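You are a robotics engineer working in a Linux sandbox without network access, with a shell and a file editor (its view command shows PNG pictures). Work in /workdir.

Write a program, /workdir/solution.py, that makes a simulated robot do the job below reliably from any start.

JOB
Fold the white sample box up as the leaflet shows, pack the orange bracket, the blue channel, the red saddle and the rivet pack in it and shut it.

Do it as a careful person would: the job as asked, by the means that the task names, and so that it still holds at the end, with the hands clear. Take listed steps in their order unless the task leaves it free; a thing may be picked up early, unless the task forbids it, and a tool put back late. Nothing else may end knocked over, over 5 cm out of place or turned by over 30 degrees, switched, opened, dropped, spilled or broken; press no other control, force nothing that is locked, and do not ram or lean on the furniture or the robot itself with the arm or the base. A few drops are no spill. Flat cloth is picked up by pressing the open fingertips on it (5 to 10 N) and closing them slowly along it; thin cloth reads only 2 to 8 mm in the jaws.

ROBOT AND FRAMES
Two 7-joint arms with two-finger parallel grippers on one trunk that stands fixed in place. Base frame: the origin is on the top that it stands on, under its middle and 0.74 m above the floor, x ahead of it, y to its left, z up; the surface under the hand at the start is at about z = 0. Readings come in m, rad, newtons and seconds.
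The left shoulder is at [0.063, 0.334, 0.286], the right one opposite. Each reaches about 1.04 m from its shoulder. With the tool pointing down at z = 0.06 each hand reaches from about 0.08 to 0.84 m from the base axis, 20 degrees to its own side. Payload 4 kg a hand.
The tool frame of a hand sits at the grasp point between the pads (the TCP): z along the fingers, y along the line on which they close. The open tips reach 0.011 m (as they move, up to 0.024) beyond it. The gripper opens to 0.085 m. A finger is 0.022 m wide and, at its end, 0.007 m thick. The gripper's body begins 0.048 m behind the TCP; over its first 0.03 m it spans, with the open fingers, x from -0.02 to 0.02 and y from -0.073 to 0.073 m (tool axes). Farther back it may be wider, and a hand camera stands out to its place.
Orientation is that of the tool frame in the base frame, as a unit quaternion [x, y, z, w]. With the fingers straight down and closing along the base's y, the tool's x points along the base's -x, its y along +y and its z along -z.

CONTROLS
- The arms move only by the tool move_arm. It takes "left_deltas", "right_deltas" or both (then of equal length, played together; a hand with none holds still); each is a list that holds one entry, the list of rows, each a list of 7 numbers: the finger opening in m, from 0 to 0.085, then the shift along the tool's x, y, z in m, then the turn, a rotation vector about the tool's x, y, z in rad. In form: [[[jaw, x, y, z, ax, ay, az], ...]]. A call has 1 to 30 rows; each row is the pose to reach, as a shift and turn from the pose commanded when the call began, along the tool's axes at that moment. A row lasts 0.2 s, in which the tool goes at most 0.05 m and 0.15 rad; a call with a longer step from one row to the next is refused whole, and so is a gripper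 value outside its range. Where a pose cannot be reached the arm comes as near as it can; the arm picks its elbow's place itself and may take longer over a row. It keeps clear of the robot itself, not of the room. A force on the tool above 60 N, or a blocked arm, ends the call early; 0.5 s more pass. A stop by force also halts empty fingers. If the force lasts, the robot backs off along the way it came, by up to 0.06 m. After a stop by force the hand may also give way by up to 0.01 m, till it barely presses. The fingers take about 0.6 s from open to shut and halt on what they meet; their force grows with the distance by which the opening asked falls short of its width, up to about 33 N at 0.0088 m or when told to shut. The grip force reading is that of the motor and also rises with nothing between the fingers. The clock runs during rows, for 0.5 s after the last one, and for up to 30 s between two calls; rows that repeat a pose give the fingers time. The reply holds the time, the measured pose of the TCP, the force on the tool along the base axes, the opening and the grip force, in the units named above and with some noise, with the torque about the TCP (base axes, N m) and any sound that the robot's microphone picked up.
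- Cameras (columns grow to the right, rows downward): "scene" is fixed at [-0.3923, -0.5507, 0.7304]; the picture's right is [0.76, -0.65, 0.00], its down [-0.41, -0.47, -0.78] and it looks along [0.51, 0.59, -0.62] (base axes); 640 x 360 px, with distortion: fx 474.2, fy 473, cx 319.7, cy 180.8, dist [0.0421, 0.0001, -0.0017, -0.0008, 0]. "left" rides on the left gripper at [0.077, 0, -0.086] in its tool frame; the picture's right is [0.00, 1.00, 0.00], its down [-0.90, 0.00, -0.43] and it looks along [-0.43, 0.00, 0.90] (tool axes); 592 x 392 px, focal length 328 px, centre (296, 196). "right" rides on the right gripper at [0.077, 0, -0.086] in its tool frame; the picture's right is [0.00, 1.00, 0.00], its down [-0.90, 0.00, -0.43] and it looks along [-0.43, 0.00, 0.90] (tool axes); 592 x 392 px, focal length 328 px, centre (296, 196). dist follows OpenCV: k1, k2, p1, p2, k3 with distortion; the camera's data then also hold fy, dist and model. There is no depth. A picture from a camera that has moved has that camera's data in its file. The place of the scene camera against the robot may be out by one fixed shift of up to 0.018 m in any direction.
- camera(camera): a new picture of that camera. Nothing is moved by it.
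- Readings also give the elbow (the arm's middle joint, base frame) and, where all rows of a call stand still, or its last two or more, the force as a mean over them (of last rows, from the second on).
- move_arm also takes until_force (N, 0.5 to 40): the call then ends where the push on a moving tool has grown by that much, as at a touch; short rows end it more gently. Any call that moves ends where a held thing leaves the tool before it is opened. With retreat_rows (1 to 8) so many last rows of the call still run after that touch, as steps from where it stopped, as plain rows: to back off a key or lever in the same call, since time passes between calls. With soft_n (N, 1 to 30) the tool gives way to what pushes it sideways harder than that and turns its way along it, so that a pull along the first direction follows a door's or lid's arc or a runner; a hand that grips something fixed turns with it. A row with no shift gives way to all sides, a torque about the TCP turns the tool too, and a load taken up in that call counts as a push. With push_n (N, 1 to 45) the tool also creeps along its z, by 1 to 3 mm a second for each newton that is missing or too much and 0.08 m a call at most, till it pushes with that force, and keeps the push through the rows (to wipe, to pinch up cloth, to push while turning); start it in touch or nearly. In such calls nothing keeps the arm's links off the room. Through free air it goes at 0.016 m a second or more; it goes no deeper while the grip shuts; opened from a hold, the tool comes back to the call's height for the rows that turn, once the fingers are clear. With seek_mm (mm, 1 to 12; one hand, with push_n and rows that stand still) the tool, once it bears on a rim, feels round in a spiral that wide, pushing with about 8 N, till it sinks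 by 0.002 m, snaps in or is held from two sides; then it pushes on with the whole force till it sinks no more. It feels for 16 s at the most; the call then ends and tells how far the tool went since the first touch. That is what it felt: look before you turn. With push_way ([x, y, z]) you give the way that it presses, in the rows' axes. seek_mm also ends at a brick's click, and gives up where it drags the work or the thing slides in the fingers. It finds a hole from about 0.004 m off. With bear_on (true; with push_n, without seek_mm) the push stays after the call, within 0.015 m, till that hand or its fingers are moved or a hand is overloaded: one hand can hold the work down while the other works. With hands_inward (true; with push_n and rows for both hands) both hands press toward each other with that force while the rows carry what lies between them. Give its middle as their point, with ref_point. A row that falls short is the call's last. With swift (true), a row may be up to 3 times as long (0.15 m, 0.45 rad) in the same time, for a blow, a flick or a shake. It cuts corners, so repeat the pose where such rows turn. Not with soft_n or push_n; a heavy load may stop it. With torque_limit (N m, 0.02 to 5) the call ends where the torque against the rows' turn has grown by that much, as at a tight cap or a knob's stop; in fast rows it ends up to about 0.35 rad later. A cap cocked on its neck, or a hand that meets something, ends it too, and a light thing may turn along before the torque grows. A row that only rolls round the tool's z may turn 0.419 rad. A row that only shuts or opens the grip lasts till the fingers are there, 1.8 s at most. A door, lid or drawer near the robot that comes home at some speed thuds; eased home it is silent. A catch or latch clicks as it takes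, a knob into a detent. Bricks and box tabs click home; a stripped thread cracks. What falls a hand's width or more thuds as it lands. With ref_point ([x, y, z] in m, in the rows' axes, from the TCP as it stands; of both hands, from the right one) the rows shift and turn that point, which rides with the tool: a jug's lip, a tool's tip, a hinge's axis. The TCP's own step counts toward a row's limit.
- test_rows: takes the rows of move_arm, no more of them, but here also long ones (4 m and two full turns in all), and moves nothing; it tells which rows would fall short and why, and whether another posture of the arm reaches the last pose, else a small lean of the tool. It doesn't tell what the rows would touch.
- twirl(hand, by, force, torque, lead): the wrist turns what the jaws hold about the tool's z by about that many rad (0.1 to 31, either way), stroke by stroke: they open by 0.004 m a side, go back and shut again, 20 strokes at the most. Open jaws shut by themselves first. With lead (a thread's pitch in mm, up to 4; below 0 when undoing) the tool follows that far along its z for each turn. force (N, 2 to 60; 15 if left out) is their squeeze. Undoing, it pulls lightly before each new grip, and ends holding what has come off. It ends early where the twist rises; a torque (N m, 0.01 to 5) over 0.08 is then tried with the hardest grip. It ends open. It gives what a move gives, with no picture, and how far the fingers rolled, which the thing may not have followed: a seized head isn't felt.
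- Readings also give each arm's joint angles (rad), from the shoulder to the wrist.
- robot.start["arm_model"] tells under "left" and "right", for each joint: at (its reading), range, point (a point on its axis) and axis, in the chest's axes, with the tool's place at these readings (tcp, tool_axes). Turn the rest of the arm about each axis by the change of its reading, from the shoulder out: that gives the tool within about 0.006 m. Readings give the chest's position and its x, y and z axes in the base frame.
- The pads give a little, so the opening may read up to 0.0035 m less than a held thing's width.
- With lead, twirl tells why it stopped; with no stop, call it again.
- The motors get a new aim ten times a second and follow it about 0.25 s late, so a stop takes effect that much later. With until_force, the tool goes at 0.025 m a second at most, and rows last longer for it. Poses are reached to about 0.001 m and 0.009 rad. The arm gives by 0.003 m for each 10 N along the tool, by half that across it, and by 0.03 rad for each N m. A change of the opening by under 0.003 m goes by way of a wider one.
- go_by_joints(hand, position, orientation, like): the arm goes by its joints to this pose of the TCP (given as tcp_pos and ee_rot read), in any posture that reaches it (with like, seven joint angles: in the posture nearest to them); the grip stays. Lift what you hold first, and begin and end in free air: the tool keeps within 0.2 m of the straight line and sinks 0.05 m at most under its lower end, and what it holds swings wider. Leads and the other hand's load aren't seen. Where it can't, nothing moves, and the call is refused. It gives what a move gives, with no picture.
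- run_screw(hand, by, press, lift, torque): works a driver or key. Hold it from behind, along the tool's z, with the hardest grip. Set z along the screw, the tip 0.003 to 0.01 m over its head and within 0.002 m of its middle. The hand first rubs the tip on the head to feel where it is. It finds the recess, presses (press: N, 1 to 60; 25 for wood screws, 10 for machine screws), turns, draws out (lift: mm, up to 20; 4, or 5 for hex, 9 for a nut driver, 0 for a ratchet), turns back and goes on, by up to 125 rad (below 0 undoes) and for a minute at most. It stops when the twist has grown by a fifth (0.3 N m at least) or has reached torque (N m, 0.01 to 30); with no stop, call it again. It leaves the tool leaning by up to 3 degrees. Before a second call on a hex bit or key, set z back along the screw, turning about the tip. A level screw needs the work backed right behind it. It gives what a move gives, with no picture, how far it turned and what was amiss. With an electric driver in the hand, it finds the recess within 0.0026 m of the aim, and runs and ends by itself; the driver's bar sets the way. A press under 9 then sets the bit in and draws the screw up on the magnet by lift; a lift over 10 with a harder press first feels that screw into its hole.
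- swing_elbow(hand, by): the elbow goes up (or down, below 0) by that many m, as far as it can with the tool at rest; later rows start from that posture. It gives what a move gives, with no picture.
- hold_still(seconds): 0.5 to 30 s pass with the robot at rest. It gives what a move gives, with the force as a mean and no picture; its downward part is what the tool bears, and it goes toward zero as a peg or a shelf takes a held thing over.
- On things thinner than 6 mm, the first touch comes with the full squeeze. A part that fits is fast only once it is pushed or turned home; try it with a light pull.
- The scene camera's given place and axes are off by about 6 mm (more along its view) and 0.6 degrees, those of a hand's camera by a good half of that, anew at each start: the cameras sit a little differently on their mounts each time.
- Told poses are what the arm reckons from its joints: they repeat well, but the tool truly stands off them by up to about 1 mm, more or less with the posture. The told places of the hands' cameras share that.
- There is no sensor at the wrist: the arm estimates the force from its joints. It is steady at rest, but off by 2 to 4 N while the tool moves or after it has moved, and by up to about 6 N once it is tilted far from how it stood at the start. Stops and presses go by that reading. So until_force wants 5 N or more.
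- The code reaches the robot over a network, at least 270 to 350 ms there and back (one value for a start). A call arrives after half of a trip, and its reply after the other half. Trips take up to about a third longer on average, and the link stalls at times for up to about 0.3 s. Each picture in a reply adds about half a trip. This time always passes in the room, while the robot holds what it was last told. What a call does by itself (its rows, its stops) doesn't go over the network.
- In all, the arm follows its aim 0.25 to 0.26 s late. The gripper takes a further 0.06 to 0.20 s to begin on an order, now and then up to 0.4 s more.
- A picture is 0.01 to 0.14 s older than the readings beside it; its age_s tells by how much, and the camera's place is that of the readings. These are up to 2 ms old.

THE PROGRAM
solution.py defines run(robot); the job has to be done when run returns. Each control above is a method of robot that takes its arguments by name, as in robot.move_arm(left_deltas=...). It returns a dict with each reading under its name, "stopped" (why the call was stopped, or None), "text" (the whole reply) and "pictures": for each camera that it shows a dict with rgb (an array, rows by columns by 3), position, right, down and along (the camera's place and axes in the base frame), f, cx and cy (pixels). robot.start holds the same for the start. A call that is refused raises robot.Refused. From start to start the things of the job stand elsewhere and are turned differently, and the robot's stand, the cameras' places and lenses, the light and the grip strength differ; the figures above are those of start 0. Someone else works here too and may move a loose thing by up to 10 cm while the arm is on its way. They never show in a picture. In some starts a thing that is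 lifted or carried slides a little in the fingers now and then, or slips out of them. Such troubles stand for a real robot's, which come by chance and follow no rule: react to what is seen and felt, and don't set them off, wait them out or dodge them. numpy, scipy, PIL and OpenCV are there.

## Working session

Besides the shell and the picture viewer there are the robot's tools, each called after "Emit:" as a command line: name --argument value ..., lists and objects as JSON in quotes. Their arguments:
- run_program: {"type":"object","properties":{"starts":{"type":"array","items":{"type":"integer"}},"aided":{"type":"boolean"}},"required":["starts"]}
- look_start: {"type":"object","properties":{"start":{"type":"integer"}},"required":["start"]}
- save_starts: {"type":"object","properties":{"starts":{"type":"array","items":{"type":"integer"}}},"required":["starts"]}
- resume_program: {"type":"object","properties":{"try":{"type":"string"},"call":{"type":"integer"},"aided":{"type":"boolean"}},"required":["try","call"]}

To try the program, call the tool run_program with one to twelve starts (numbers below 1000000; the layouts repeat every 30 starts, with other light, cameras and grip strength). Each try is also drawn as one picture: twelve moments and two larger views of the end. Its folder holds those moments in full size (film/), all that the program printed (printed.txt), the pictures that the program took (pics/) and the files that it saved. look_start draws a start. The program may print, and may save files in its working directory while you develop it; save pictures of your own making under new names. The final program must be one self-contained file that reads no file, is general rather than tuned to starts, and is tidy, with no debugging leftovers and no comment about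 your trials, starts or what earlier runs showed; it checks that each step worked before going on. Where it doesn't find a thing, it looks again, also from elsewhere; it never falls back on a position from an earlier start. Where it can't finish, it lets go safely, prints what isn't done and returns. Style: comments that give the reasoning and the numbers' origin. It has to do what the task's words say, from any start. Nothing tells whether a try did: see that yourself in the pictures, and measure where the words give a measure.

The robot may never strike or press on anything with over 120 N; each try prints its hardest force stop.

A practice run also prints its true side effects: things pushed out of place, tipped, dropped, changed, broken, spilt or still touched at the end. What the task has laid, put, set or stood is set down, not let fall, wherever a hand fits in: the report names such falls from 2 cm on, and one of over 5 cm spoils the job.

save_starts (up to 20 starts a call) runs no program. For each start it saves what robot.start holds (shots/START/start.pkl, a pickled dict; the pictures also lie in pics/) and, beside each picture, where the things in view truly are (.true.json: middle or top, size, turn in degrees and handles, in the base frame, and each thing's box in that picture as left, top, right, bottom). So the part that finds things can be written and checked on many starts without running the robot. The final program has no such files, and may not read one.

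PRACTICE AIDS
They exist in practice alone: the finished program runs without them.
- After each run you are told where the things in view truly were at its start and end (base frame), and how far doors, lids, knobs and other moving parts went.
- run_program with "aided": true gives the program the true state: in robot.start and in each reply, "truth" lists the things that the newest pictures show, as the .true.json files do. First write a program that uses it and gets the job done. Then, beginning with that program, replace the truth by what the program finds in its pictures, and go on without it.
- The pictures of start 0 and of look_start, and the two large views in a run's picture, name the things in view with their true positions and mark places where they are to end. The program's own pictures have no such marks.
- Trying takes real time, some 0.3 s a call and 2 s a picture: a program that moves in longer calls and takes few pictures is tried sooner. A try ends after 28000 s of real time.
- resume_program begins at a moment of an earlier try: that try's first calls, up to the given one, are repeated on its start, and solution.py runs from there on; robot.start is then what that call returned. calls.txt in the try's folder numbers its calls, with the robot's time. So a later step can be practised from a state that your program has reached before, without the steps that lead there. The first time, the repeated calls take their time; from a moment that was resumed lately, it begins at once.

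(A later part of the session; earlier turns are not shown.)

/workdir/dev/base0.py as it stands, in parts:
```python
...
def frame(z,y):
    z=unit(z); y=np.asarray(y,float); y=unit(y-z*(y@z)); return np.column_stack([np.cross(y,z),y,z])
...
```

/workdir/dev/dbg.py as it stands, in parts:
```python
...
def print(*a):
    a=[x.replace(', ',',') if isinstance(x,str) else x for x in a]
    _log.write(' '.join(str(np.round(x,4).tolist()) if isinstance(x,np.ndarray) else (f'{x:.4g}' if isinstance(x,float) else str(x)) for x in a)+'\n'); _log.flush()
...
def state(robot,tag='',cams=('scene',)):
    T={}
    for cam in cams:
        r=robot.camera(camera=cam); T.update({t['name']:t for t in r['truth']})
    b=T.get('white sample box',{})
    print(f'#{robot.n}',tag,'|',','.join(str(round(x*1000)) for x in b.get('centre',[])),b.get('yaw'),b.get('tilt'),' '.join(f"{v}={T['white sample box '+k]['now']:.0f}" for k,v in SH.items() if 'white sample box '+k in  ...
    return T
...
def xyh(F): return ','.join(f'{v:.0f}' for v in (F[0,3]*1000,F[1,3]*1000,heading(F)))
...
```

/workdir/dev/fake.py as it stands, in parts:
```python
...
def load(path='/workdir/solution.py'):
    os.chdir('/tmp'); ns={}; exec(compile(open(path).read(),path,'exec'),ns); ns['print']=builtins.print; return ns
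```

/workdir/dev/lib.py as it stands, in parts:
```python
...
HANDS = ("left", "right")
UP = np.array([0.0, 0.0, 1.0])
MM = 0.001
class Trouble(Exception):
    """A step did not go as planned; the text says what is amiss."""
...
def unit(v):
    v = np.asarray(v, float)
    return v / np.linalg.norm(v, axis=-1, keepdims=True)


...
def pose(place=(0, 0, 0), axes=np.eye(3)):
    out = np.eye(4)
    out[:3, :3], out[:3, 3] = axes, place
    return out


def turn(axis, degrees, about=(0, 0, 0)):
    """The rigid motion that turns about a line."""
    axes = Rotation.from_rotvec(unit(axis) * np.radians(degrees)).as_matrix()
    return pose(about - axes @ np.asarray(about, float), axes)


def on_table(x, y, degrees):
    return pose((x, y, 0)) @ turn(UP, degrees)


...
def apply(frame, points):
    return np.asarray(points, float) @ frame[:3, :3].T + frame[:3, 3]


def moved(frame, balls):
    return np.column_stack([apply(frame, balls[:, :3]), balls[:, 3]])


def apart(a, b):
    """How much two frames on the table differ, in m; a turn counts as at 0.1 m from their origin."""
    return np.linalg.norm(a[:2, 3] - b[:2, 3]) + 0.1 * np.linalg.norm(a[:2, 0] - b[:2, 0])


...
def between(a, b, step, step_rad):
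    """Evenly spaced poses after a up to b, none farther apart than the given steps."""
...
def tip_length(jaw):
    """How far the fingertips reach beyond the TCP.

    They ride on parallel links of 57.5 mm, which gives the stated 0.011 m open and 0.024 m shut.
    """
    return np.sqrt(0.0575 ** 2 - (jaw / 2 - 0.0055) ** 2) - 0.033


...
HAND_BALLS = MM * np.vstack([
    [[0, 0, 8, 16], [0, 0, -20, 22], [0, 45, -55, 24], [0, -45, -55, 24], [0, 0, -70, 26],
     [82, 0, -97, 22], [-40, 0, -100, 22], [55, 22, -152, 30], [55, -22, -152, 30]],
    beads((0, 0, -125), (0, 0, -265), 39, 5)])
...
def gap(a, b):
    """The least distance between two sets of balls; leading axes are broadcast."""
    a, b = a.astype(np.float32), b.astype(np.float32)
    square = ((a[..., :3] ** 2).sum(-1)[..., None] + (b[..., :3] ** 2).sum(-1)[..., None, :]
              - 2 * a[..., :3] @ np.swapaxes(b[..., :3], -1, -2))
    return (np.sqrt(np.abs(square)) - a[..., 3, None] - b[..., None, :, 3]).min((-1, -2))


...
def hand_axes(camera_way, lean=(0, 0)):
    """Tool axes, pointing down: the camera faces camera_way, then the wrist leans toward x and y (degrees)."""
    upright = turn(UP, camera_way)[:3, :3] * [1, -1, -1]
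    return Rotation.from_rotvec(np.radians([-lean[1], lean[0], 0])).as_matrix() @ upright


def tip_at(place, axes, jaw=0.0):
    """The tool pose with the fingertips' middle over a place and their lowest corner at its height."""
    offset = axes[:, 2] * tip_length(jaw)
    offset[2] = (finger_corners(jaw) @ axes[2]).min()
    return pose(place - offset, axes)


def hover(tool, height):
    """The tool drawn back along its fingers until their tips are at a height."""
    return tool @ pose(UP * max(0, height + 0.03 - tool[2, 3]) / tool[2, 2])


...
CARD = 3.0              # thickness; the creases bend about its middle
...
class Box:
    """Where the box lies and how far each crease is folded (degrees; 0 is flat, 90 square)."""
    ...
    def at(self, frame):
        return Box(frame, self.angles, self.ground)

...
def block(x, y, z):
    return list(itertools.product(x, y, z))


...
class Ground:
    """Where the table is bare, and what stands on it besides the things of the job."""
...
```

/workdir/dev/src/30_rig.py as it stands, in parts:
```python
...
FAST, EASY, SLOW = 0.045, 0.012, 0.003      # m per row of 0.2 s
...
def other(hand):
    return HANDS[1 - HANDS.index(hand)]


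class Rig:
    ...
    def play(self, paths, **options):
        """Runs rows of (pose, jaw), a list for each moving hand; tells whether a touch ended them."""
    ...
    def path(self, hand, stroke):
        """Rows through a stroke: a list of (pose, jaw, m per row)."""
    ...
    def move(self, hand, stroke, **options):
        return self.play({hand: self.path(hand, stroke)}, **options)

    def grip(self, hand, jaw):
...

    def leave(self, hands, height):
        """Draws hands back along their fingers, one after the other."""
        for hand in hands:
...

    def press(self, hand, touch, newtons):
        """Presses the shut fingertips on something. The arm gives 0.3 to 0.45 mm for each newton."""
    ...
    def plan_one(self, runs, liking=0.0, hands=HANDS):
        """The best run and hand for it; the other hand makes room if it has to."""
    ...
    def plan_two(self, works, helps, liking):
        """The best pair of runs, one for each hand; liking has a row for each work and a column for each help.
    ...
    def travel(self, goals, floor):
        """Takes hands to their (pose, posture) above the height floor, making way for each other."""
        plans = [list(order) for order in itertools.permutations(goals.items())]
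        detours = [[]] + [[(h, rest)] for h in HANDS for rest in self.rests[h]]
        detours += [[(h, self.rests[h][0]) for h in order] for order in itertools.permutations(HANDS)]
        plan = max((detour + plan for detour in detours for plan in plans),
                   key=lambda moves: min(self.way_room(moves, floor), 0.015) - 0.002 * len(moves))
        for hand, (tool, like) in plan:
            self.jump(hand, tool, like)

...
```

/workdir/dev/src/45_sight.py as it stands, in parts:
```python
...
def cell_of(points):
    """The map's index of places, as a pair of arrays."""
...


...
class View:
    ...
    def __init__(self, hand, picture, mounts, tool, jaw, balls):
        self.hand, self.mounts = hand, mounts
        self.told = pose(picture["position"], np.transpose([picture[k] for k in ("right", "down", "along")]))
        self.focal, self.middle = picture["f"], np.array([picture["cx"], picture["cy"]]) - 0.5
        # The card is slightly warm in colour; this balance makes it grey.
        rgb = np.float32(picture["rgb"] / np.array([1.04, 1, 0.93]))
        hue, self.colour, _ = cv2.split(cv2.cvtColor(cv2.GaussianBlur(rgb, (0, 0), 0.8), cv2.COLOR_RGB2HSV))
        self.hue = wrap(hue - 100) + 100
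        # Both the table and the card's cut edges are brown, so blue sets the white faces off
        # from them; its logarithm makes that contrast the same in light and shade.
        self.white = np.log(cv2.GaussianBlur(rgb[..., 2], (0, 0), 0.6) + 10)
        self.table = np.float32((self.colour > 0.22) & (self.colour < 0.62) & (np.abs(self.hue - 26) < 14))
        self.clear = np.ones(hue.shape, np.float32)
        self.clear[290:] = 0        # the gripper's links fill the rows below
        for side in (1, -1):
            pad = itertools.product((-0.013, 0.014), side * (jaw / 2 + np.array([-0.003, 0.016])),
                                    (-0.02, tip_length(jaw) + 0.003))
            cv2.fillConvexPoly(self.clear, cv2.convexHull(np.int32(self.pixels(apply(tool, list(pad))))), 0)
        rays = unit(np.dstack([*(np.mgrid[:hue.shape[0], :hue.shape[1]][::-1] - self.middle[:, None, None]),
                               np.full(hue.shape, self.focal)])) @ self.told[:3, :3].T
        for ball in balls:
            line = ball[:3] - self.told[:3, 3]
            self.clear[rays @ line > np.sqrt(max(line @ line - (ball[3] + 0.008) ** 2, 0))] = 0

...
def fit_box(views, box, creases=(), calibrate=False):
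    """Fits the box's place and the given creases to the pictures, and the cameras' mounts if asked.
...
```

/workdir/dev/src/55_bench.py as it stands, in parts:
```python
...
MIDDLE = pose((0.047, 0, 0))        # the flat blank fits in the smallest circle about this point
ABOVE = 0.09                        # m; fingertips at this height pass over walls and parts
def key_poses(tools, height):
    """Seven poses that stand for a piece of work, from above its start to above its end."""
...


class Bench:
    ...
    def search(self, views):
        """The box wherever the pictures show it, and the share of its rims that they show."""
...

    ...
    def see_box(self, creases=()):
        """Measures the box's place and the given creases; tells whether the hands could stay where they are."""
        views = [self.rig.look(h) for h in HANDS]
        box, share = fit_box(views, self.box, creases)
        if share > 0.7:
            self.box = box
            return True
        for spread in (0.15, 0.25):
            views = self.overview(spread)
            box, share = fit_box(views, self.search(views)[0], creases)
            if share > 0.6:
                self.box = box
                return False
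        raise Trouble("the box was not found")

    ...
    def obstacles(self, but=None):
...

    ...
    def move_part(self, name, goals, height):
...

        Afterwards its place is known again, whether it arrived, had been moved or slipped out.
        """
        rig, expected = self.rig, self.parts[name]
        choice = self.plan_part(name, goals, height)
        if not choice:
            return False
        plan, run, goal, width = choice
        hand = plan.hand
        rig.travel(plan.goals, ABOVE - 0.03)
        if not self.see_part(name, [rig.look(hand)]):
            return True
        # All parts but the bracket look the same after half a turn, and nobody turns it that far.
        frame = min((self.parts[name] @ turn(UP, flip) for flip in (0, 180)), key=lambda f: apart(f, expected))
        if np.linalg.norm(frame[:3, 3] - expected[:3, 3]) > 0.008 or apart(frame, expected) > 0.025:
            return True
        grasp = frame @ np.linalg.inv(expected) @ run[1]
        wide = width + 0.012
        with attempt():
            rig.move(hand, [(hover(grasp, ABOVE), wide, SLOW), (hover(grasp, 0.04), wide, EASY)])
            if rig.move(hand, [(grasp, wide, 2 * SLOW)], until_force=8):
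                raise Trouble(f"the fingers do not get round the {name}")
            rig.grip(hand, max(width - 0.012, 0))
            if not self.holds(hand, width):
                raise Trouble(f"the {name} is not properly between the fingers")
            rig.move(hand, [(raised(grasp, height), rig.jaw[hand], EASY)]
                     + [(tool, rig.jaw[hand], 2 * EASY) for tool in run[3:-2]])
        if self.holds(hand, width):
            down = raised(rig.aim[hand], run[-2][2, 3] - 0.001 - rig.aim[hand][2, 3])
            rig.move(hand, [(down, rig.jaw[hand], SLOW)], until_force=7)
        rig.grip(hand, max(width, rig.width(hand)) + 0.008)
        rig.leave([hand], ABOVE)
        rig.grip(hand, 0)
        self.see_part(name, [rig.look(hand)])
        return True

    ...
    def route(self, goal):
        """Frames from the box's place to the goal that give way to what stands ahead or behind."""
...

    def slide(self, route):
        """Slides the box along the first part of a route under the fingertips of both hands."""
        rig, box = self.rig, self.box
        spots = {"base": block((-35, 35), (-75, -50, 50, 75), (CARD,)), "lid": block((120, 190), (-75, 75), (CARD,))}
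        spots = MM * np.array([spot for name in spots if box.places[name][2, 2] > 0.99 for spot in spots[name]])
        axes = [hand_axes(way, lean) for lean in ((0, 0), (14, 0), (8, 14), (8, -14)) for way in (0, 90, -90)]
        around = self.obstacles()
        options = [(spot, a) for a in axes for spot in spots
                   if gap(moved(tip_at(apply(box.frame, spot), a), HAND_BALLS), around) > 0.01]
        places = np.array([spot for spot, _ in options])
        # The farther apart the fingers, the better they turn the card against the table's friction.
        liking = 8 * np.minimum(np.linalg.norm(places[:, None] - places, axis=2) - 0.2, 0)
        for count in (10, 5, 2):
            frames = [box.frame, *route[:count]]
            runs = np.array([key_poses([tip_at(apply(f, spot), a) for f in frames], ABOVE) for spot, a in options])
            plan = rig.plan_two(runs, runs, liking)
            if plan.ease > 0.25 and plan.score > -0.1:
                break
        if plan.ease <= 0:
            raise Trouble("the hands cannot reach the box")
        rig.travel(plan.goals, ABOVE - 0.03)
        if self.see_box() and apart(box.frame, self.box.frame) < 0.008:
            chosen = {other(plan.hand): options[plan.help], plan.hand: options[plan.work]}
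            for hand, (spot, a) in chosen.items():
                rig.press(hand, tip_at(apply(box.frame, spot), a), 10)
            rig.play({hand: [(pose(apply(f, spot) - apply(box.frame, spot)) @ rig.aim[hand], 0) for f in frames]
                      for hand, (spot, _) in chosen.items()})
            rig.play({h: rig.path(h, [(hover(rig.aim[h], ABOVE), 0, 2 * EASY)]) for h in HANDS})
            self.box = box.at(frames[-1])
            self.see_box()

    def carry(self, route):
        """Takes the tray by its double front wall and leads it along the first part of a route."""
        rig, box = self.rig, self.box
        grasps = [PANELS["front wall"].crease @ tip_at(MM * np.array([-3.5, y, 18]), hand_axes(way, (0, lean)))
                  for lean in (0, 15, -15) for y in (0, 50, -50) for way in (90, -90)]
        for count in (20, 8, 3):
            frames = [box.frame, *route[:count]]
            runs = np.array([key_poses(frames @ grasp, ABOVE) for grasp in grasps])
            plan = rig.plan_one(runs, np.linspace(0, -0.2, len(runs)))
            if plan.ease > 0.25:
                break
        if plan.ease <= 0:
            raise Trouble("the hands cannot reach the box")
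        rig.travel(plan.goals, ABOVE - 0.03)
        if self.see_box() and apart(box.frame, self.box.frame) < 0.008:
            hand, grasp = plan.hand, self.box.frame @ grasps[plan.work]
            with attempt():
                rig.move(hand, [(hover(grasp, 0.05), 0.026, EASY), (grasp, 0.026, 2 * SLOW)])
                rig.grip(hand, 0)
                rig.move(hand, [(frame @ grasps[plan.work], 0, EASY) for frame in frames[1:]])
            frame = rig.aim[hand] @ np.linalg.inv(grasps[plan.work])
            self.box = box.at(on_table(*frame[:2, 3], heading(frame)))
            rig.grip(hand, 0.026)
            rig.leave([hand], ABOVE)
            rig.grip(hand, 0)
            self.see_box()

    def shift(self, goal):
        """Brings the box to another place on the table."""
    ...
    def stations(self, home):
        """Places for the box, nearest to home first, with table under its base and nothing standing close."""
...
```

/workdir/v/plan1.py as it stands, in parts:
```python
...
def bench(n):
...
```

View /workdir/v/a.png

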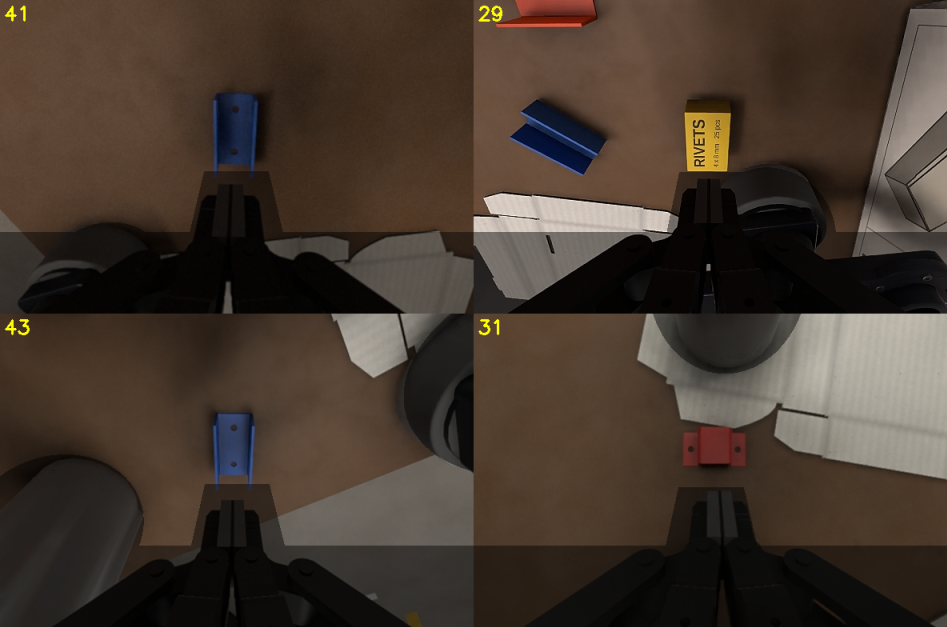

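```bash
cd /workdir && python3 - <<'E'
p='dev/src/45_sight.py'; s=open(p).read()
s=s.replace("(-0.013, 0.014), side","(-0.013, 0.0125), side").replace("tip_length(jaw) + 0.003))","tip_length(jaw) + 0.001))")
open(p,'w').write(s)
p='dev/src/55_bench.py'; s=open(p).read()
s=s.replace('''        hand = plan.hand
        rig.travel(plan.goals, ABOVE - 0.03)
        if not self.see_part''','''        hand, wide = plan.hand, width + 0.012
        rig.travel(plan.goals, ABOVE - 0.03)
        rig.grip(hand, max(wide, 0.05))      # shut, the fingers would hide the part's near end
        if not self.see_part''').replace("        wide = width + 0.012\n","")
s=s.replace("rig.move(hand, [(hover(grasp, ABOVE), wide, SLOW), (hover(grasp, 0.04), wide, EASY)])","rig.move(hand, [(hover(grasp, ABOVE), wide, SLOW), (hover(grasp, 0.045), wide, EASY)])")
s=s.replace('''        rig.leave([hand], ABOVE)
        rig.grip(hand, 0)
        self.see_part''','''        rig.leave([hand], ABOVE)
        rig.grip(hand, max(wide, 0.05))
        self.see_part''')
a=s.index("    def slide("); b=s.index("    def carry(")
s=s[:a]+'''    def slide(self, route):
        """Slides the box along the first part of a route under the fingertips.

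        It takes both hands to turn it; one hand pulls it out from where both cannot get at it.
        """
        rig, box, around = self.rig, self.box, self.obstacles()
        spots = [MM * np.array(spot) for name, us, vs in (
            ("base", (-35, 35), (-78, -50, 50, 78)), ("lid", (120, 190), (-78, 78)), ("inner wall", (-122,), (-75, 75)))
            for spot in block(us, vs, (CARD,)) if box.places[name][2, 2] > 0.99]
        axes = [hand_axes(way, lean) for lean in ((0, 0), (14, 0), (8, 14), (8, -14)) for way in (0, 90, -90)]
        options = [(spot, a) for a in axes for spot in spots if self.ground.bare[cell_of(apply(box.frame, spot))] > 0.02
                   and gap(moved(tip_at(apply(box.frame, spot), a), HAND_BALLS), around) > 0.01]
        places = apply(box.frame, [spot for spot, _ in options]) - (box.frame @ MIDDLE)[:3, 3]
        # The farther apart the fingers, the better they turn the card against the table's friction.
        liking = 8 * np.minimum(np.linalg.norm(places[:, None] - places, axis=2) - 0.2, 0)
        for count in (10, 5):
            frames = [box.frame, *route[:count]]
            runs = np.array([key_poses([tip_at(apply(f, spot), a) for f in frames], ABOVE) for spot, a in options])
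            plan = rig.plan_two(runs, runs, liking)
            if plan.ease > 0.25 and plan.score > -0.3:
                chosen = {other(plan.hand): options[plan.help], plan.hand: options[plan.work]}
                break
        else:
            plan = rig.plan_one(runs, unit(places) @ unit(((frames[-1] - box.frame) @ MIDDLE)[:3, 3]))
            chosen = {plan.hand: options[plan.work]}
        if self.approach(plan, ABOVE):
            for hand, (spot, a) in chosen.items():
                rig.press(hand, tip_at(apply(box.frame, spot), a), 10)
            rig.play({hand: [(pose(apply(f, spot) - apply(box.frame, spot)) @ rig.aim[hand], 0)
                             for a, b in zip(frames, frames[1:]) for f in between(a, b, 0.008, 0.06)]
                      for hand, (spot, _) in chosen.items()})
            rig.play({hand: rig.path(hand, [(hover(rig.aim[hand], ABOVE), 0, 2 * EASY)]) for hand in chosen})
            self.box = box.at(frames[-1])
            self.see_box()

'''+s[b:]
s=s.replace('''        if plan.ease <= 0:
            raise Trouble("the hands cannot reach the box")
        rig.travel(plan.goals, ABOVE - 0.03)
        if self.see_box() and apart(box.frame, self.box.frame) < 0.008:
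''','''        if self.approach(plan, ABOVE):
''')
s=s.replace('''    def slide(''','''    def approach(self, plan, height):
        """Takes the hands above their work; tells whether the box is still where the plan took it to be."""
        if plan.ease <= 0:
            raise Trouble("the hands cannot reach the box")
        planned = self.box.frame
        self.rig.travel(plan.goals, height - 0.03)
        return self.see_box() and apart(planned, self.box.frame) < 0.008

    def slide(''')
s=s.replace('''        box, share = fit_box(views, self.box, creases)
        if share > 0.7:
            self.box = box
            return True
''','''        box, share = fit_box(views, self.box, creases)
        if share <= 0.7:
            box, share = fit_box(views, self.search(views)[0], creases)
        if share > 0.7 and apart(box.frame, self.box.frame) < 0.08:
            self.box = box
            return True
''')
s=s.replace('''            rig.leave([hand], ABOVE)
            rig.grip(hand, 0)
            self.see_box()''','''            rig.leave([hand], ABOVE)
            self.see_box()''')
open(p,'w').write(s)
p='dev/src/30_rig.py'; s=open(p).read()
s=s.replace('''making way for each other."""
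''','''making way for each other."""
        if any(self.jaw.values()):
            self.play({h: [(self.aim[h], 0)] * 2 for h in HANDS})
''').replace("Takes hands to their","Takes empty hands, shut, to their").replace(", making way for each other.",", clear of each other.")
open(p,'w').write(s)
E
cat > dev/resume.py <<'E'
# usage: resume.py RUN CALLNO(log #) -> writes dev/state.py with the Bench state; prints the call to resume from
import sys,pickle,zlib,base64,numpy as np
S,G=pickle.load(open(f'/workdir/runs/{sys.argv[1]}/states.pkl','rb')); s=S[int(sys.argv[2])]
G={k:(v if k=='balls' else np.uint8(np.minimum(v*1000,255).round())) for k,v in G.items()}
open('/workdir/dev/state.py','w').write(f'''
import zlib,base64
def restore(B):
    s,G=pickle.loads(zlib.decompress(base64.b64decode("{base64.b64encode(zlib.compress(pickle.dumps((s,G)))).decode()}")))
    B.box=Box(s['frame'],s['angles'],s['ground']); B.parts=s['parts']; B.rig.mounts.update(s['mounts']); B.rig.aim=s['aim']; B.rig.jaw=s['jaw']
    B.ground=Ground.__new__(Ground); B.ground.__dict__.update({{k:v if k=='balls' else v/1000 for k,v in G.items()}}); B.rig.room=B.ground.balls; BASE[0]=s['call']
''')
print('resume call',s['call'])
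E
python3 dev/resume.py 059_start15 99; sed -n '95,100p' runs/059_start15/calls.txt | cut -c1-80
cat > v/plan4.py <<'E'
exec(open('/workdir/v/plan1.py').read().split("if __name__")[0])
for n in (15,0,2,4,6,8,9,12,13,22):
  for mv in ((0,0,0),(-.088,.046,-10)):
    B=bench(n); B.parts={}; out=[]; B.box=B.box.at(pose((mv[0],mv[1],0))@B.box.frame@turn(UP,mv[2])); B.obstacles=lambda:np.array([[9,9,9,0.]])
    B.rig.press=lambda *a:0; B.see_box=lambda:True; B.rig.play=lambda *a:0
    def ap(p,h):
        out.append(f"{'2' if p.help is not None else '1'}:{p.ease:.1f}/{p.score:.1f}")
        if p.ease<=0: raise Trouble('x')
        return True
    B.approach=ap; t=time.time(); S=B.stations(on_table(.21,0,180))[0]
    try: B.shift(S)
    except Trouble: out.append('FAIL')
    print(n,xyh(S),*out,f'{time.time()-t:.0f}s')
E
python3 v/plan4.py
```

```text
resume call 97
95 347.4 s camera
96 349.8 s go_by_joints
97 361.9 s go_by_joints
98 362.2 s camera
99 362.8 s camera
15 [150.0, 0.0, 180.0] 2:0.3/-0.2 2:1.0/0.8 2:1.0/0.8 1s
15 [150.0, 0.0, 180.0] 2:0.6/-0.0 2:1.0/0.8 0s
0 [210.0, 0.0, 180.0] 2:1.0/1.0 2:0.9/0.9 2:1.0/1.0 1s
0 [210.0, 0.0, 180.0] 2:0.5/0.2 2:1.0/1.0 2:1.0/1.0 1s
2 [210.0, 0.0, 180.0] 2:1.0/1.0 2:1.0/0.7 2:1.0/0.8 1s
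2 [210.0, 0.0, 180.0] 2:1.0/0.7 2:0.4/0.4 2:1.0/0.7 1s
4 [210.0, 0.0, 180.0] 2:1.0/1.0 0s
4 [210.0, 0.0, 180.0] 2:1.0/0.6 2:1.0/0.8 1s
6 [210.0, 0.0, 180.0] 2:0.8/0.8 2:0.9/0.9 2:1.0/1.0 1s
6 [210.0, 0.0, 180.0] 2:0.5/0.2 2:1.0/0.6 2:1.0/1.0 1s
8 [210.0, 0.0, 180.0] 2:0.5/0.3 2:1.0/1.0 2:1.0/1.0 2:1.0/1.0 1s
8 [210.0, 0.0, 180.0] 2:0.6/0.1 2:0.9/0.9 2:1.0/0.8 1s
9 [210.0, 0.0, 180.0] 2:1.0/1.0 0s
9 [210.0, 0.0, 180.0] 2:1.0/0.8 2:1.0/1.0 1s
12 [210.0, 0.0, 180.0] 2:1.0/1.0 0s
12 [210.0, 0.0, 180.0] 2:1.0/0.8 2:1.0/1.0 1s
13 [210.0, 0.0, 180.0] 2:0.9/0.9 2:1.0/1.0 2:1.0/0.5 1s
13 [210.0, 0.0, 180.0] 2:0.9/0.9 2:1.0/0.6 2:0.9/0.9 2:1.0/1.0 1s
22 [210.0, 0.0, 180.0] 2:1.0/1.0 2:1.0/0.6 2:0.8/0.3 2:1.0/0.8 1s
22 [210.0, 0.0, 180.0] 2:0.3/0.1 2:0.8/0.5 2:0.7/0.2 2:1.0/0.8 1s
```

```bash
cd /workdir && for r in 029 030 034 035 041 049 051; do echo "--- $r"; sed -n '/^def test/,$p' runs/${r}_start3/solution.py | grep -v SH.pop | cut -c1-260; done; cut -c1-170 runs/030_start3/log.txt | grep -v press; cut -c1-170 runs/040_start3/log.txt
```

```text
--- 029
def test(robot):
    g=Rig(robot); B=true_box(state(robot))
    g.play({h:[(g.aim[h],0)]*3 for h in HANDS})
    B=do_side(g,robot,B,-1,4,147)
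    B=do_side(g,robot,B,1,4,151)
    for s,end,over,wait in ((1,1,158,2),(1,-1,160,2),(-1,1,160,2),(-1,-1,158,2)):
        B=do_ear(g,robot,B,s,end,over,wait,s==1)
    h=do_front(g,robot,B); do_crimp(g,robot,B,h)
    do_push(g,robot,B,h,[(42,84,12),(33,69,12),(22,68,12),(10,64,12),(-2,59,8),(-13,51,4),(-21,42,0),(-25,33,0),(-27,26,0),(-26,18,0),(-23,11,0),(-19,8,0),(-14,8,0),(-9,8,0)],5)
--- 030
def test(robot):
    g=Rig(robot); B=true_box(state(robot))
    for s,end,over,wait in ((1,-1,160,2),(-1,1,160,2),(-1,-1,158,2)):
        B=do_ear(g,robot,B,s,end,over,wait,end==-1)
    h=do_front(g,robot,B); do_crimp(g,robot,B,h)
    do_push(g,robot,B,h,[(42,84,12),(33,69,12),(22,68,12),(10,64,12),(-2,59,8),(-13,51,4),(-21,42,0),(-25,33,0),(-27,26,0),(-26,18,0),(-23,11,0),(-19,8,0),(-14,8,0),(-9,8,0)],5)
--- 034
def test(robot):
    g=Rig(robot); B=true_box(state(robot)); h='right'
    do_push(g,robot,B,h,[(45,95,12),(45,72,12),(42,59,12),(30,59,12),(15,62,8),(0,63,4),(-15,60,0),(-25,52,0),(-33,40.5,0),(-35,30,0),(-33,19,-4),(-25,12,-8),(-18,9,-10),(-14,8,-10),(-10,7,-10),(-30,9,-10)],8)
--- 035
def test(robot):
    g=Rig(robot); B=true_box(state(robot)); h='right'
    do_push(g,robot,B,h,[(45,95,12),(45,72,12),(42,59,12),(30,59,12),(15,62,8),(0,63,4),(-15,60,0),(-25,52,0),(-33,40.5,0),(-35,30,0),(-33,19,-4),(-25,14,-4),(-18,12,-4),(-10,12,-2),(-9,6,0),(-9,0,0),(-9,-8,0),(-9,-8,8),(-18,0,0),(-30,9,0)],14)
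--- 041
def test(robot):
    g=Rig(robot); B=true_box(state(robot))
    g.move('right',[(pose((0,-0.15,0.05))@g.aim['right'],0,FAST)])
    B=carry(g,robot,B,'left',0.27,0.08,270)
    do_tip(g,robot,B)
    B=lid_box(state(robot,'',('scene','left','right')))
    for s in (1,-1): B=do_flat(g,robot,B@crease(166,92*s,90*s),30,165,-110)
    B=do_flat(g,robot,B@crease(206,0,0),33,170,-85)
--- 049
def test(robot):
    g=Rig(robot); B=lid_box(state(robot,'',('scene','left','right')))
    for s in (1,-1): B=do_flat(g,robot,B@crease(166,92*s,90*s),30,143,-110)
    B=do_flap(g,robot,B,135); tip_back(g,robot,B,'left')
    B=true_box(state(robot,'',('scene','left','right')))
    do_shut(g,robot,B,2)
--- 051
def test(robot):
    g=Rig(robot); B=lid_box(state(robot,'',('scene','left','right')))
    B=do_crease(g,robot,B@crease(206,0,0),31,92,[tip_at(MM*np.array([-55,42*k,3.]),hand_axes(c*k,(lx,ly*k))) for k in (1,-1) for lx,ly in ((-10,30),(-15,35)) for c in (90,120,60)],7.5,0.007)
    tip_back(g,robot,B,'left')
    B=true_box(state(robot,'',('scene','left','right')))
    do_tuck(g,robot,B)
#1  | 255,-21,2 82 0 LS=81 RS=84 LF=86 RF=-13 LB=-18
pair (np.float64(0.4869858319270337), 'right', np.int64(26)) [-0.3138, -0.2831, -0.9063]
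#8 ear over 160 2 e=[0.0,0.4,0.6] F=[-0.3,1.0,-0.1] w=0.0 | 255,-21,2 82 0 LS=84 RS=84 LF=86 RF=-13 LB=157 RB=-13
#12 ear done | 256,-21,2 82 0 LS=86 RS=84 LF=86 RF=-13 LB=90 RB=-13
pair (np.float64(0.951951801776886), 'left', np.int64(21)) [-0.3042, 0.4863, -0.8192]
#19 ear over 160 2 e=[-0.2,0.4,-0.4] F=[0.1,-1.2,0.7] w=0.0 | 256,-21,2 82 0 LS=86 RS=82 LF=87 RF=-13 LB=90 RB=158
#23 ear done | 256,-21,2 82 0 LS=86 RS=82 LF=86 LB=90 RB=91
pair (np.float64(1.0), 'left', np.int64(2)) [0.4224, 0.0149, -0.9063]
#30 ear over 158 2 e=[0.3,-0.2,0.1] F=[0.0,-0.1,0.0] w=0.0 | 256,-22,1 82 0 LS=86 RS=82 LF=86 RF=156 LB=90 RB=91
#34 ear done | 255,-23,2 82 0 LS=86 RS=85 LF=86 RF=90 LB=90 RB=91
pair (np.float64(0.5729604363441467), 'right', np.int64(0)) [0.4844, 0.3071, -0.8192]
   edge 82.95 [5.2531, 0.0094, 1.2636] [10.0, -2.6, -0.5]
#42 bite e=[4.4,-0.5,2.6] F=[7.6,-1.4,2.3] w=0.0 | 255,-23,1 82 0 LS=86 LF=86 RF=90 FW=38 WT=12 IW=10
#46 90 e=[0.6,-0.3,0.3] F=[3.3,-0.7,-0.8] w=0.0 | 255,-23,1 82 0 LS=86 RS=85 LF=89 RF=90 FW=86 WT=6 IW=5
#48 rest e=[0.2,-0.1,0.8] F=[1.3,-0.4,-1.2] w=0.0 | 255,-23,1 82 0 LS=86 RS=85 LF=86 FW=47 WT=1 IW=1
solo right [1.0, 0.98] [1.0, 0.77]
#51 crimp e=[1.5,-0.0,2.5] F=[5.0,-0.3,6.0] w=0.0033 | 255,-23,1 82 0 LS=86 LF=86 RF=90 FW=14 WT=14 IW=73
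#53 rest e=[-0.2,-0.3,-0.2] F=[0.8,-0.1,-0.3] w=0.03 | 255,-23,1 82 0 LS=86 LF=86 RF=90 FW=39 WT=4 IW=37
solo right [1.0, 1.0] [0.75, -0.1]
#57 (-13,51,4) e=[-0.4,-0.6,-0.3] F=[1.6,-1.1,-0.6] w=0.0 | 255,-23,1 82 0 LS=85 LF=86 RF=90 FW=38 WT=4 IW=37
#59 (-21,42,0) e=[0.1,-0.4,0.1] F=[1.9,-0.9,-1.1] w=0.0 | 255,-23,1 82 0 LS=85 LF=86 RF=90 FW=38 WT=4 IW=37
#61 (-25,33,0) e=[-0.2,0.0,0.2] F=[2.5,-0.6,0.1] w=0.0 | 255,-23,1 82 0 LS=85 LF=86 RF=90 FW=38 WT=4 IW=37
#63 (-27,26,0) e=[-0.1,0.0,-0.3] F=[0.7,0.6,0.8] w=0.0 | 255,-23,1 82 0 LS=85 LF=86 RF=90 FW=38 WT=4 IW=37
#65 (-26,18,0) e=[0.6,-0.0,-0.0] F=[-1.0,0.6,0.1] w=0.0 | 255,-23,1 82 0 LS=85 RS=85 LF=86 RF=90 FW=38 WT=4 IW=37
#67 (-23,11,0) e=[0.6,-0.2,0.2] F=[-0.3,-1.2,1.6] w=0.0 | 256,-23,1 82 0 LS=85 RS=85 LF=86 RF=90 FW=38 WT=4 IW=37
#69 (-19,8,0) e=[-0.1,0.1,0.2] F=[0.5,-0.3,1.0] w=0.0 | 256,-23,1 82 0 LS=85 LF=86 RF=90 FW=38 WT=4 IW=37
#71 (-14,8,0) e=[0.1,-0.1,0.2] F=[0.7,0.4,0.2] w=0.0 | 256,-23,1 82 0 LS=85 LF=86 RF=90 FW=38 WT=4 IW=37
#73 (-9,8,0) e=[0.0,0.1,0.4] F=[0.4,0.2,-0.6] w=0.0 | 256,-23,1 82 0 LS=85 LF=86 RF=90 FW=38 WT=4 IW=37
#1  | 261,-24,1 82 0 LS=89 RS=88 LB=90 RB=91 FW=90 WT=55 IW=114
solo left [1.0] [0.04]
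   [4 go_by_joints] the left forearm leant on something,up to 20 N
#6 astride e=[0.1,0.2,0.1] F=[-0.4,-0.3,-0.3] w=0.0363 | 261,-24,2 82 0 LS=88 RS=88 RF=90 FW=90 WT=55 IW=115
#8 pinch 16 e=[0.0,-0.1,0.3] F=[-0.6,0.1,-0.6] w=0.0165 | 261,-24,2 82 0 LS=88 RS=88 RF=90 FW=90 WT=55 IW=115
#10 pinch 10 e=[0.0,0.1,0.4] F=[-0.1,-0.2,-0.6] w=0.0108 | 261,-24,2 82 0 LS=88 RS=88 RF=90 FW=91 WT=54 IW=121
#12 pinch 7 e=[0.4,0.1,0.3] F=[0.9,0.0,-0.5] w=0.0099 | 261,-24,2 82 0 LS=89 RS=88 RF=90 FW=91 WT=57 IW=121
#14 above e=[-0.4,0.3,-0.1] F=[0.1,0.1,0.3] w=0.0 | 261,-24,2 82 1 LS=89 RS=88 RF=90 FW=91 WT=59 IW=120
#16 top 42 e=[0.2,0.4,2.5] F=[-1.1,0.3,7.6] w=0.0 | 261,-24,2 82 1 LS=89 RS=88 RF=90 FW=91 WT=59 IW=120
#18 top 38 e=[0.0,0.4,6.3] F=[-0.4,-2.2,14.9] w=0.0 | 261,-24,2 82 1 LS=89 RS=88 RF=90 FW=91 WT=60 IW=120
#20 top 34 e=[0.3,0.5,10.0] F=[-2.4,-4.3,25.3] w=0.0 | 261,-23,2 82 1 LS=89 RS=88 RF=90 FW=91 WT=60 IW=119
#22 top 30 e=[0.2,0.5,13.6] F=[-2.2,-4.4,33.0] w=0.0 | 261,-23,2 82 1 LS=89 RS=88 RF=90 FW=90 WT=67 IW=113
   [23 move_arm] heard: click,click
#24 top 26 e=[-0.2,0.7,15.8] F=[-6.0,-4.6,38.8] w=0.0 | 261,-23,2 82 1 LS=89 RS=88 RF=90 FW=90 WT=82 IW=99
#26 top 22 e=[-0.3,0.9,19.4] F=[-6.2,-6.6,47.7] w=0.0 | 261,-23,2 82 1 LS=89 RS=89 RF=90 FW=90 WT=87 IW=93
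#31 free e=[-0.3,-0.4,0.2] F=[0.8,-0.4,-1.2] w=0.0 | 261,-24,2 82 0 LS=89 RS=89 RF=90 FW=89 WT=86 IW=93
```

```bash
cd /workdir && for r in 034 035; do cut -c1-150 runs/${r}_start3/log.txt | sed -E 's/(LS|RS|LF|RF|LB|RB)=[0-9]+ //g; s/ w=0.0//' | head -12; done; for r in 036 037 038 039; do echo "--- $r"; sed -n '/^def test/,$p' runs/${r}_start3/solution.py | grep -v SH.pop | cut -c1-200 | sed -n 3,7p;  sed -E 's/(LS|RS|LF|RF|LB|RB)=[0-9]+ //g' runs/${r}_start3/log.txt | head -5 | cut -c1-130; wc -l < runs/${r}_start3/calls.txt; done; grep -n -i -E "resum|from" runs/040_start3/calls.txt runs/040_start3/printed.txt | head -3
```

```text
#1  | 255,-23,1 82 0 FW=39 WT=4 IW=37
solo right [1.0, 1.0] [0.05, -0.68]
#5 (-33,40.5,0) e=[0.3,0.3,1.9] F=[3.2,1.4,4.5] | 255,-23,1 82 0 FW=83 WT=13 IW=96
#7 (-35,30,0) e=[-0.5,0.1,1.7] F=[0.8,0.1,5.5] | 255,-23,1 82 0 FW=89 WT=13 IW=113
#9 (-33,19,-4) e=[-1.5,-0.1,1.2] F=[-1.1,1.6,3.0] | 255,-23,1 82 0 FW=90 WT=13 IW=129
#11 (-25,12,-8) e=[-4.5,0.6,2.9] F=[-6.4,-0.5,8.1] | 256,-23,1 82 0 FW=91 WT=24 IW=130
#13 (-18,9,-10) e=[-5.8,0.8,2.3] F=[-9.3,0.7,8.1] | 257,-23,1 82 0 FW=91 WT=38 IW=127
#15 (-14,8,-10) e=[-6.0,1.0,1.3] F=[-11.1,1.2,5.9] | 257,-23,1 82 0 FW=91 WT=47 IW=125
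#17 (-10,7,-10) e=[-6.3,0.8,1.0] F=[-11.0,1.5,6.4] | 258,-23,1 82 0 FW=91 WT=55 IW=123
#19 (-30,9,-10) e=[-0.1,-0.2,0.1] F=[0.5,0.9,1.2] | 258,-23,1 82 0 FW=88 WT=40 IW=112
#1  | 255,-23,1 82 0 FW=39 WT=4 IW=37
solo right [1.0, 1.0] [0.51, -0.42]
#6 (-9,6,0) e=[-6.5,0.9,2.3] F=[-9.9,0.4,7.6] | 261,-24,1 82 0 FW=91 WT=49 IW=125
#8 (-9,0,0) e=[-5.1,0.8,3.2] F=[-8.2,1.0,9.9] | 261,-24,1 82 0 FW=91 WT=54 IW=122
#10 (-9,-8,0) e=[-5.1,0.8,10.3] F=[-11.0,-1.6,25.8] | 261,-24,1 82 0 FW=91 WT=56 IW=121
#12 (-9,-8,8) e=[-9.9,1.3,11.8] F=[-19.3,-1.9,30.9] | 261,-24,1 82 0 FW=89 WT=61 IW=110
#14 (-18,0,0) e=[-0.3,0.2,2.5] F=[0.1,-1.1,8.3] | 261,-24,1 82 0 FW=90 WT=55 IW=114
#16 (-30,9,0) e=[-0.7,-0.1,0.4] F=[-0.1,-0.4,-1.2] | 261,-24,1 82 0 FW=85 WT=44 IW=101
--- 036
    F=B@crease(-59,0,180)
    print(np.linalg.inv(F)@g.tool(h))
    g.move(h,[(raised(g.aim[h],-0.007),0,SLOW)])
    leave(g,[o]); brief(robot,g,'holder off',h)
    opts=[[(tip_at(MM*np.array([-3,y,z]),hand_axes(c,(lx,ly))),0,2*SLOW) for z in (52,28)] for y in (50,) for c in (0,180,90,-90) for lx,ly in ((0,30),(10,30))]
#1  | 261,-24,1 82 0 FW=90 WT=55 IW=114
[[1.0, 0.0075, -0.0041, -0.024], [0.0075, -1.0, 0.0017, 0.0013], [-0.0041, -0.0017, -1.0, 0.0267], [0.0, 0.0, 0.0, 1.0]]
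#4 holder off e=[-0.1,0.1,6.8] F=[-0.5,-4.3,21.7] w=0.0 | 261,-24,2 82 0 FW=90 WT=55 IW=114
solo left [1.0, 1.0, 1.0, 1.0, 1.0, 1.0, 1.0, 1.0] [-0.43, -0.61, -0.43, -0.61, -0.46, -0.4, -0.54, -1.05]
   [6 move_arm] stopped in row 8 (left hand): the force on the tool passed its limit at 70 N (the readings are from after the stop
119
--- 037
    F=B@crease(-59,0,180)
    print(np.linalg.inv(F)@g.tool(h))
    g.move(h,[(raised(g.aim[h],-0.007),0,SLOW)])
    leave(g,[o]); brief(robot,g,'holder off',h)
    opts=[[(tip_at(MM*np.array([-3,y,z]),hand_axes(c,(lx,ly))),0,2*SLOW) for z in (52,28)] for y in (78,) for c in (0,45,90) for lx,ly in ((0,30),(15,30),(25,25))]
#1  | 261,-24,1 82 0 FW=90 WT=55 IW=114
[[1.0, 0.0075, -0.0041, -0.024], [0.0075, -1.0, 0.0017, 0.0013], [-0.0041, -0.0017, -1.0, 0.0267], [0.0, 0.0, 0.0, 1.0]]
#4 holder off e=[-0.1,0.1,6.8] F=[-0.5,-4.3,21.7] w=0.0 | 261,-24,2 82 0 FW=90 WT=55 IW=114
solo left [1.0, 1.0, 1.0, 1.0, 1.0, 1.0, 1.0, 1.0, 1.0] [0.24, 0.28, 0.2, 0.22, 0.28, 0.29, 0.22, 0.28, 0.29]
   [5 move_arm] left hand out of reach,approached as far as the arm can: row 6 (row 6: the arm would meet the other arm; short by 
118
--- 038
    F=B@crease(-59,0,180)
    print(np.linalg.inv(F)@g.tool(h))
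    g.move(h,[(raised(g.aim[h],-0.007),0,SLOW)])
    leave(g,[o]); brief(robot,g,'holder off',h)
    opts=[[(tip_at(MM*np.array([-3,y,z]),hand_axes(c,(lx,ly))),0,2*SLOW) for z in (52,28)] for y in (78,) for c in (0,45,90) for lx,ly in ((0,30),(15,30),(25,25))]
#1  | 261,-24,1 82 0 FW=90 WT=55 IW=114
[[1.0, 0.0075, -0.0041, -0.024], [0.0075, -1.0, 0.0017, 0.0013], [-0.0041, -0.0017, -1.0, 0.0267], [0.0, 0.0, 0.0, 1.0]]
#4 holder off e=[-0.1,0.1,6.8] F=[-0.4,-4.3,21.6] w=0.0 | 261,-24,2 82 0 FW=90 WT=55 IW=114
solo left [1.0, 1.0, 1.0, 1.0, 1.0, 1.0, 1.0, 1.0, 1.0] [0.25, 0.29, 0.19, 0.23, 0.28, 0.3, 0.23, 0.28, 0.29]
#8 top e=[-0.3,-0.5,-0.5] F=[1.5,0.4,-0.3] w=0.0 | 343,-87,2 74 0 FW=44 WT=28 IW=64
136
--- 039
    F=B@crease(-59,0,180)
    print(np.linalg.inv(F)@g.tool(h))
    g.move(h,[(raised(g.aim[h],-0.007),0,SLOW)])
    leave(g,[o]); brief(robot,g,'holder off',h)
    opts=[[(tip_at(MM*np.array([-3,y,z]),hand_axes(c,(lx,ly))),0,2*SLOW) for z in (52,28)] for y in (78,) for c in (0,45,90) for lx,ly in ((0,30),(15,30),(25,25))]
#1  | 261,-24,1 82 0 FW=90 WT=55 IW=114
[[1.0, 0.0075, -0.0041, -0.024], [0.0075, -1.0, 0.0017, 0.0013], [-0.0041, -0.0017, -1.0, 0.0267], [0.0, 0.0, 0.0, 1.0]]
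#4 holder off e=[-0.1,0.1,6.8] F=[-0.5,-4.3,21.5] w=0.0 | 261,-24,2 82 0 FW=90 WT=55 IW=114
solo left [1.0, 1.0, 1.0, 1.0, 1.0, 1.0, 1.0, 1.0, 1.0] [0.25, 0.29, 0.19, 0.23, 0.28, 0.3, 0.23, 0.28, 0.29]
#7 top e=[3.7,-1.1,7.3] F=[4.8,0.1,15.6] w=0.0 | 261,-24,2 82 0 FW=91 WT=53 IW=116
133
```

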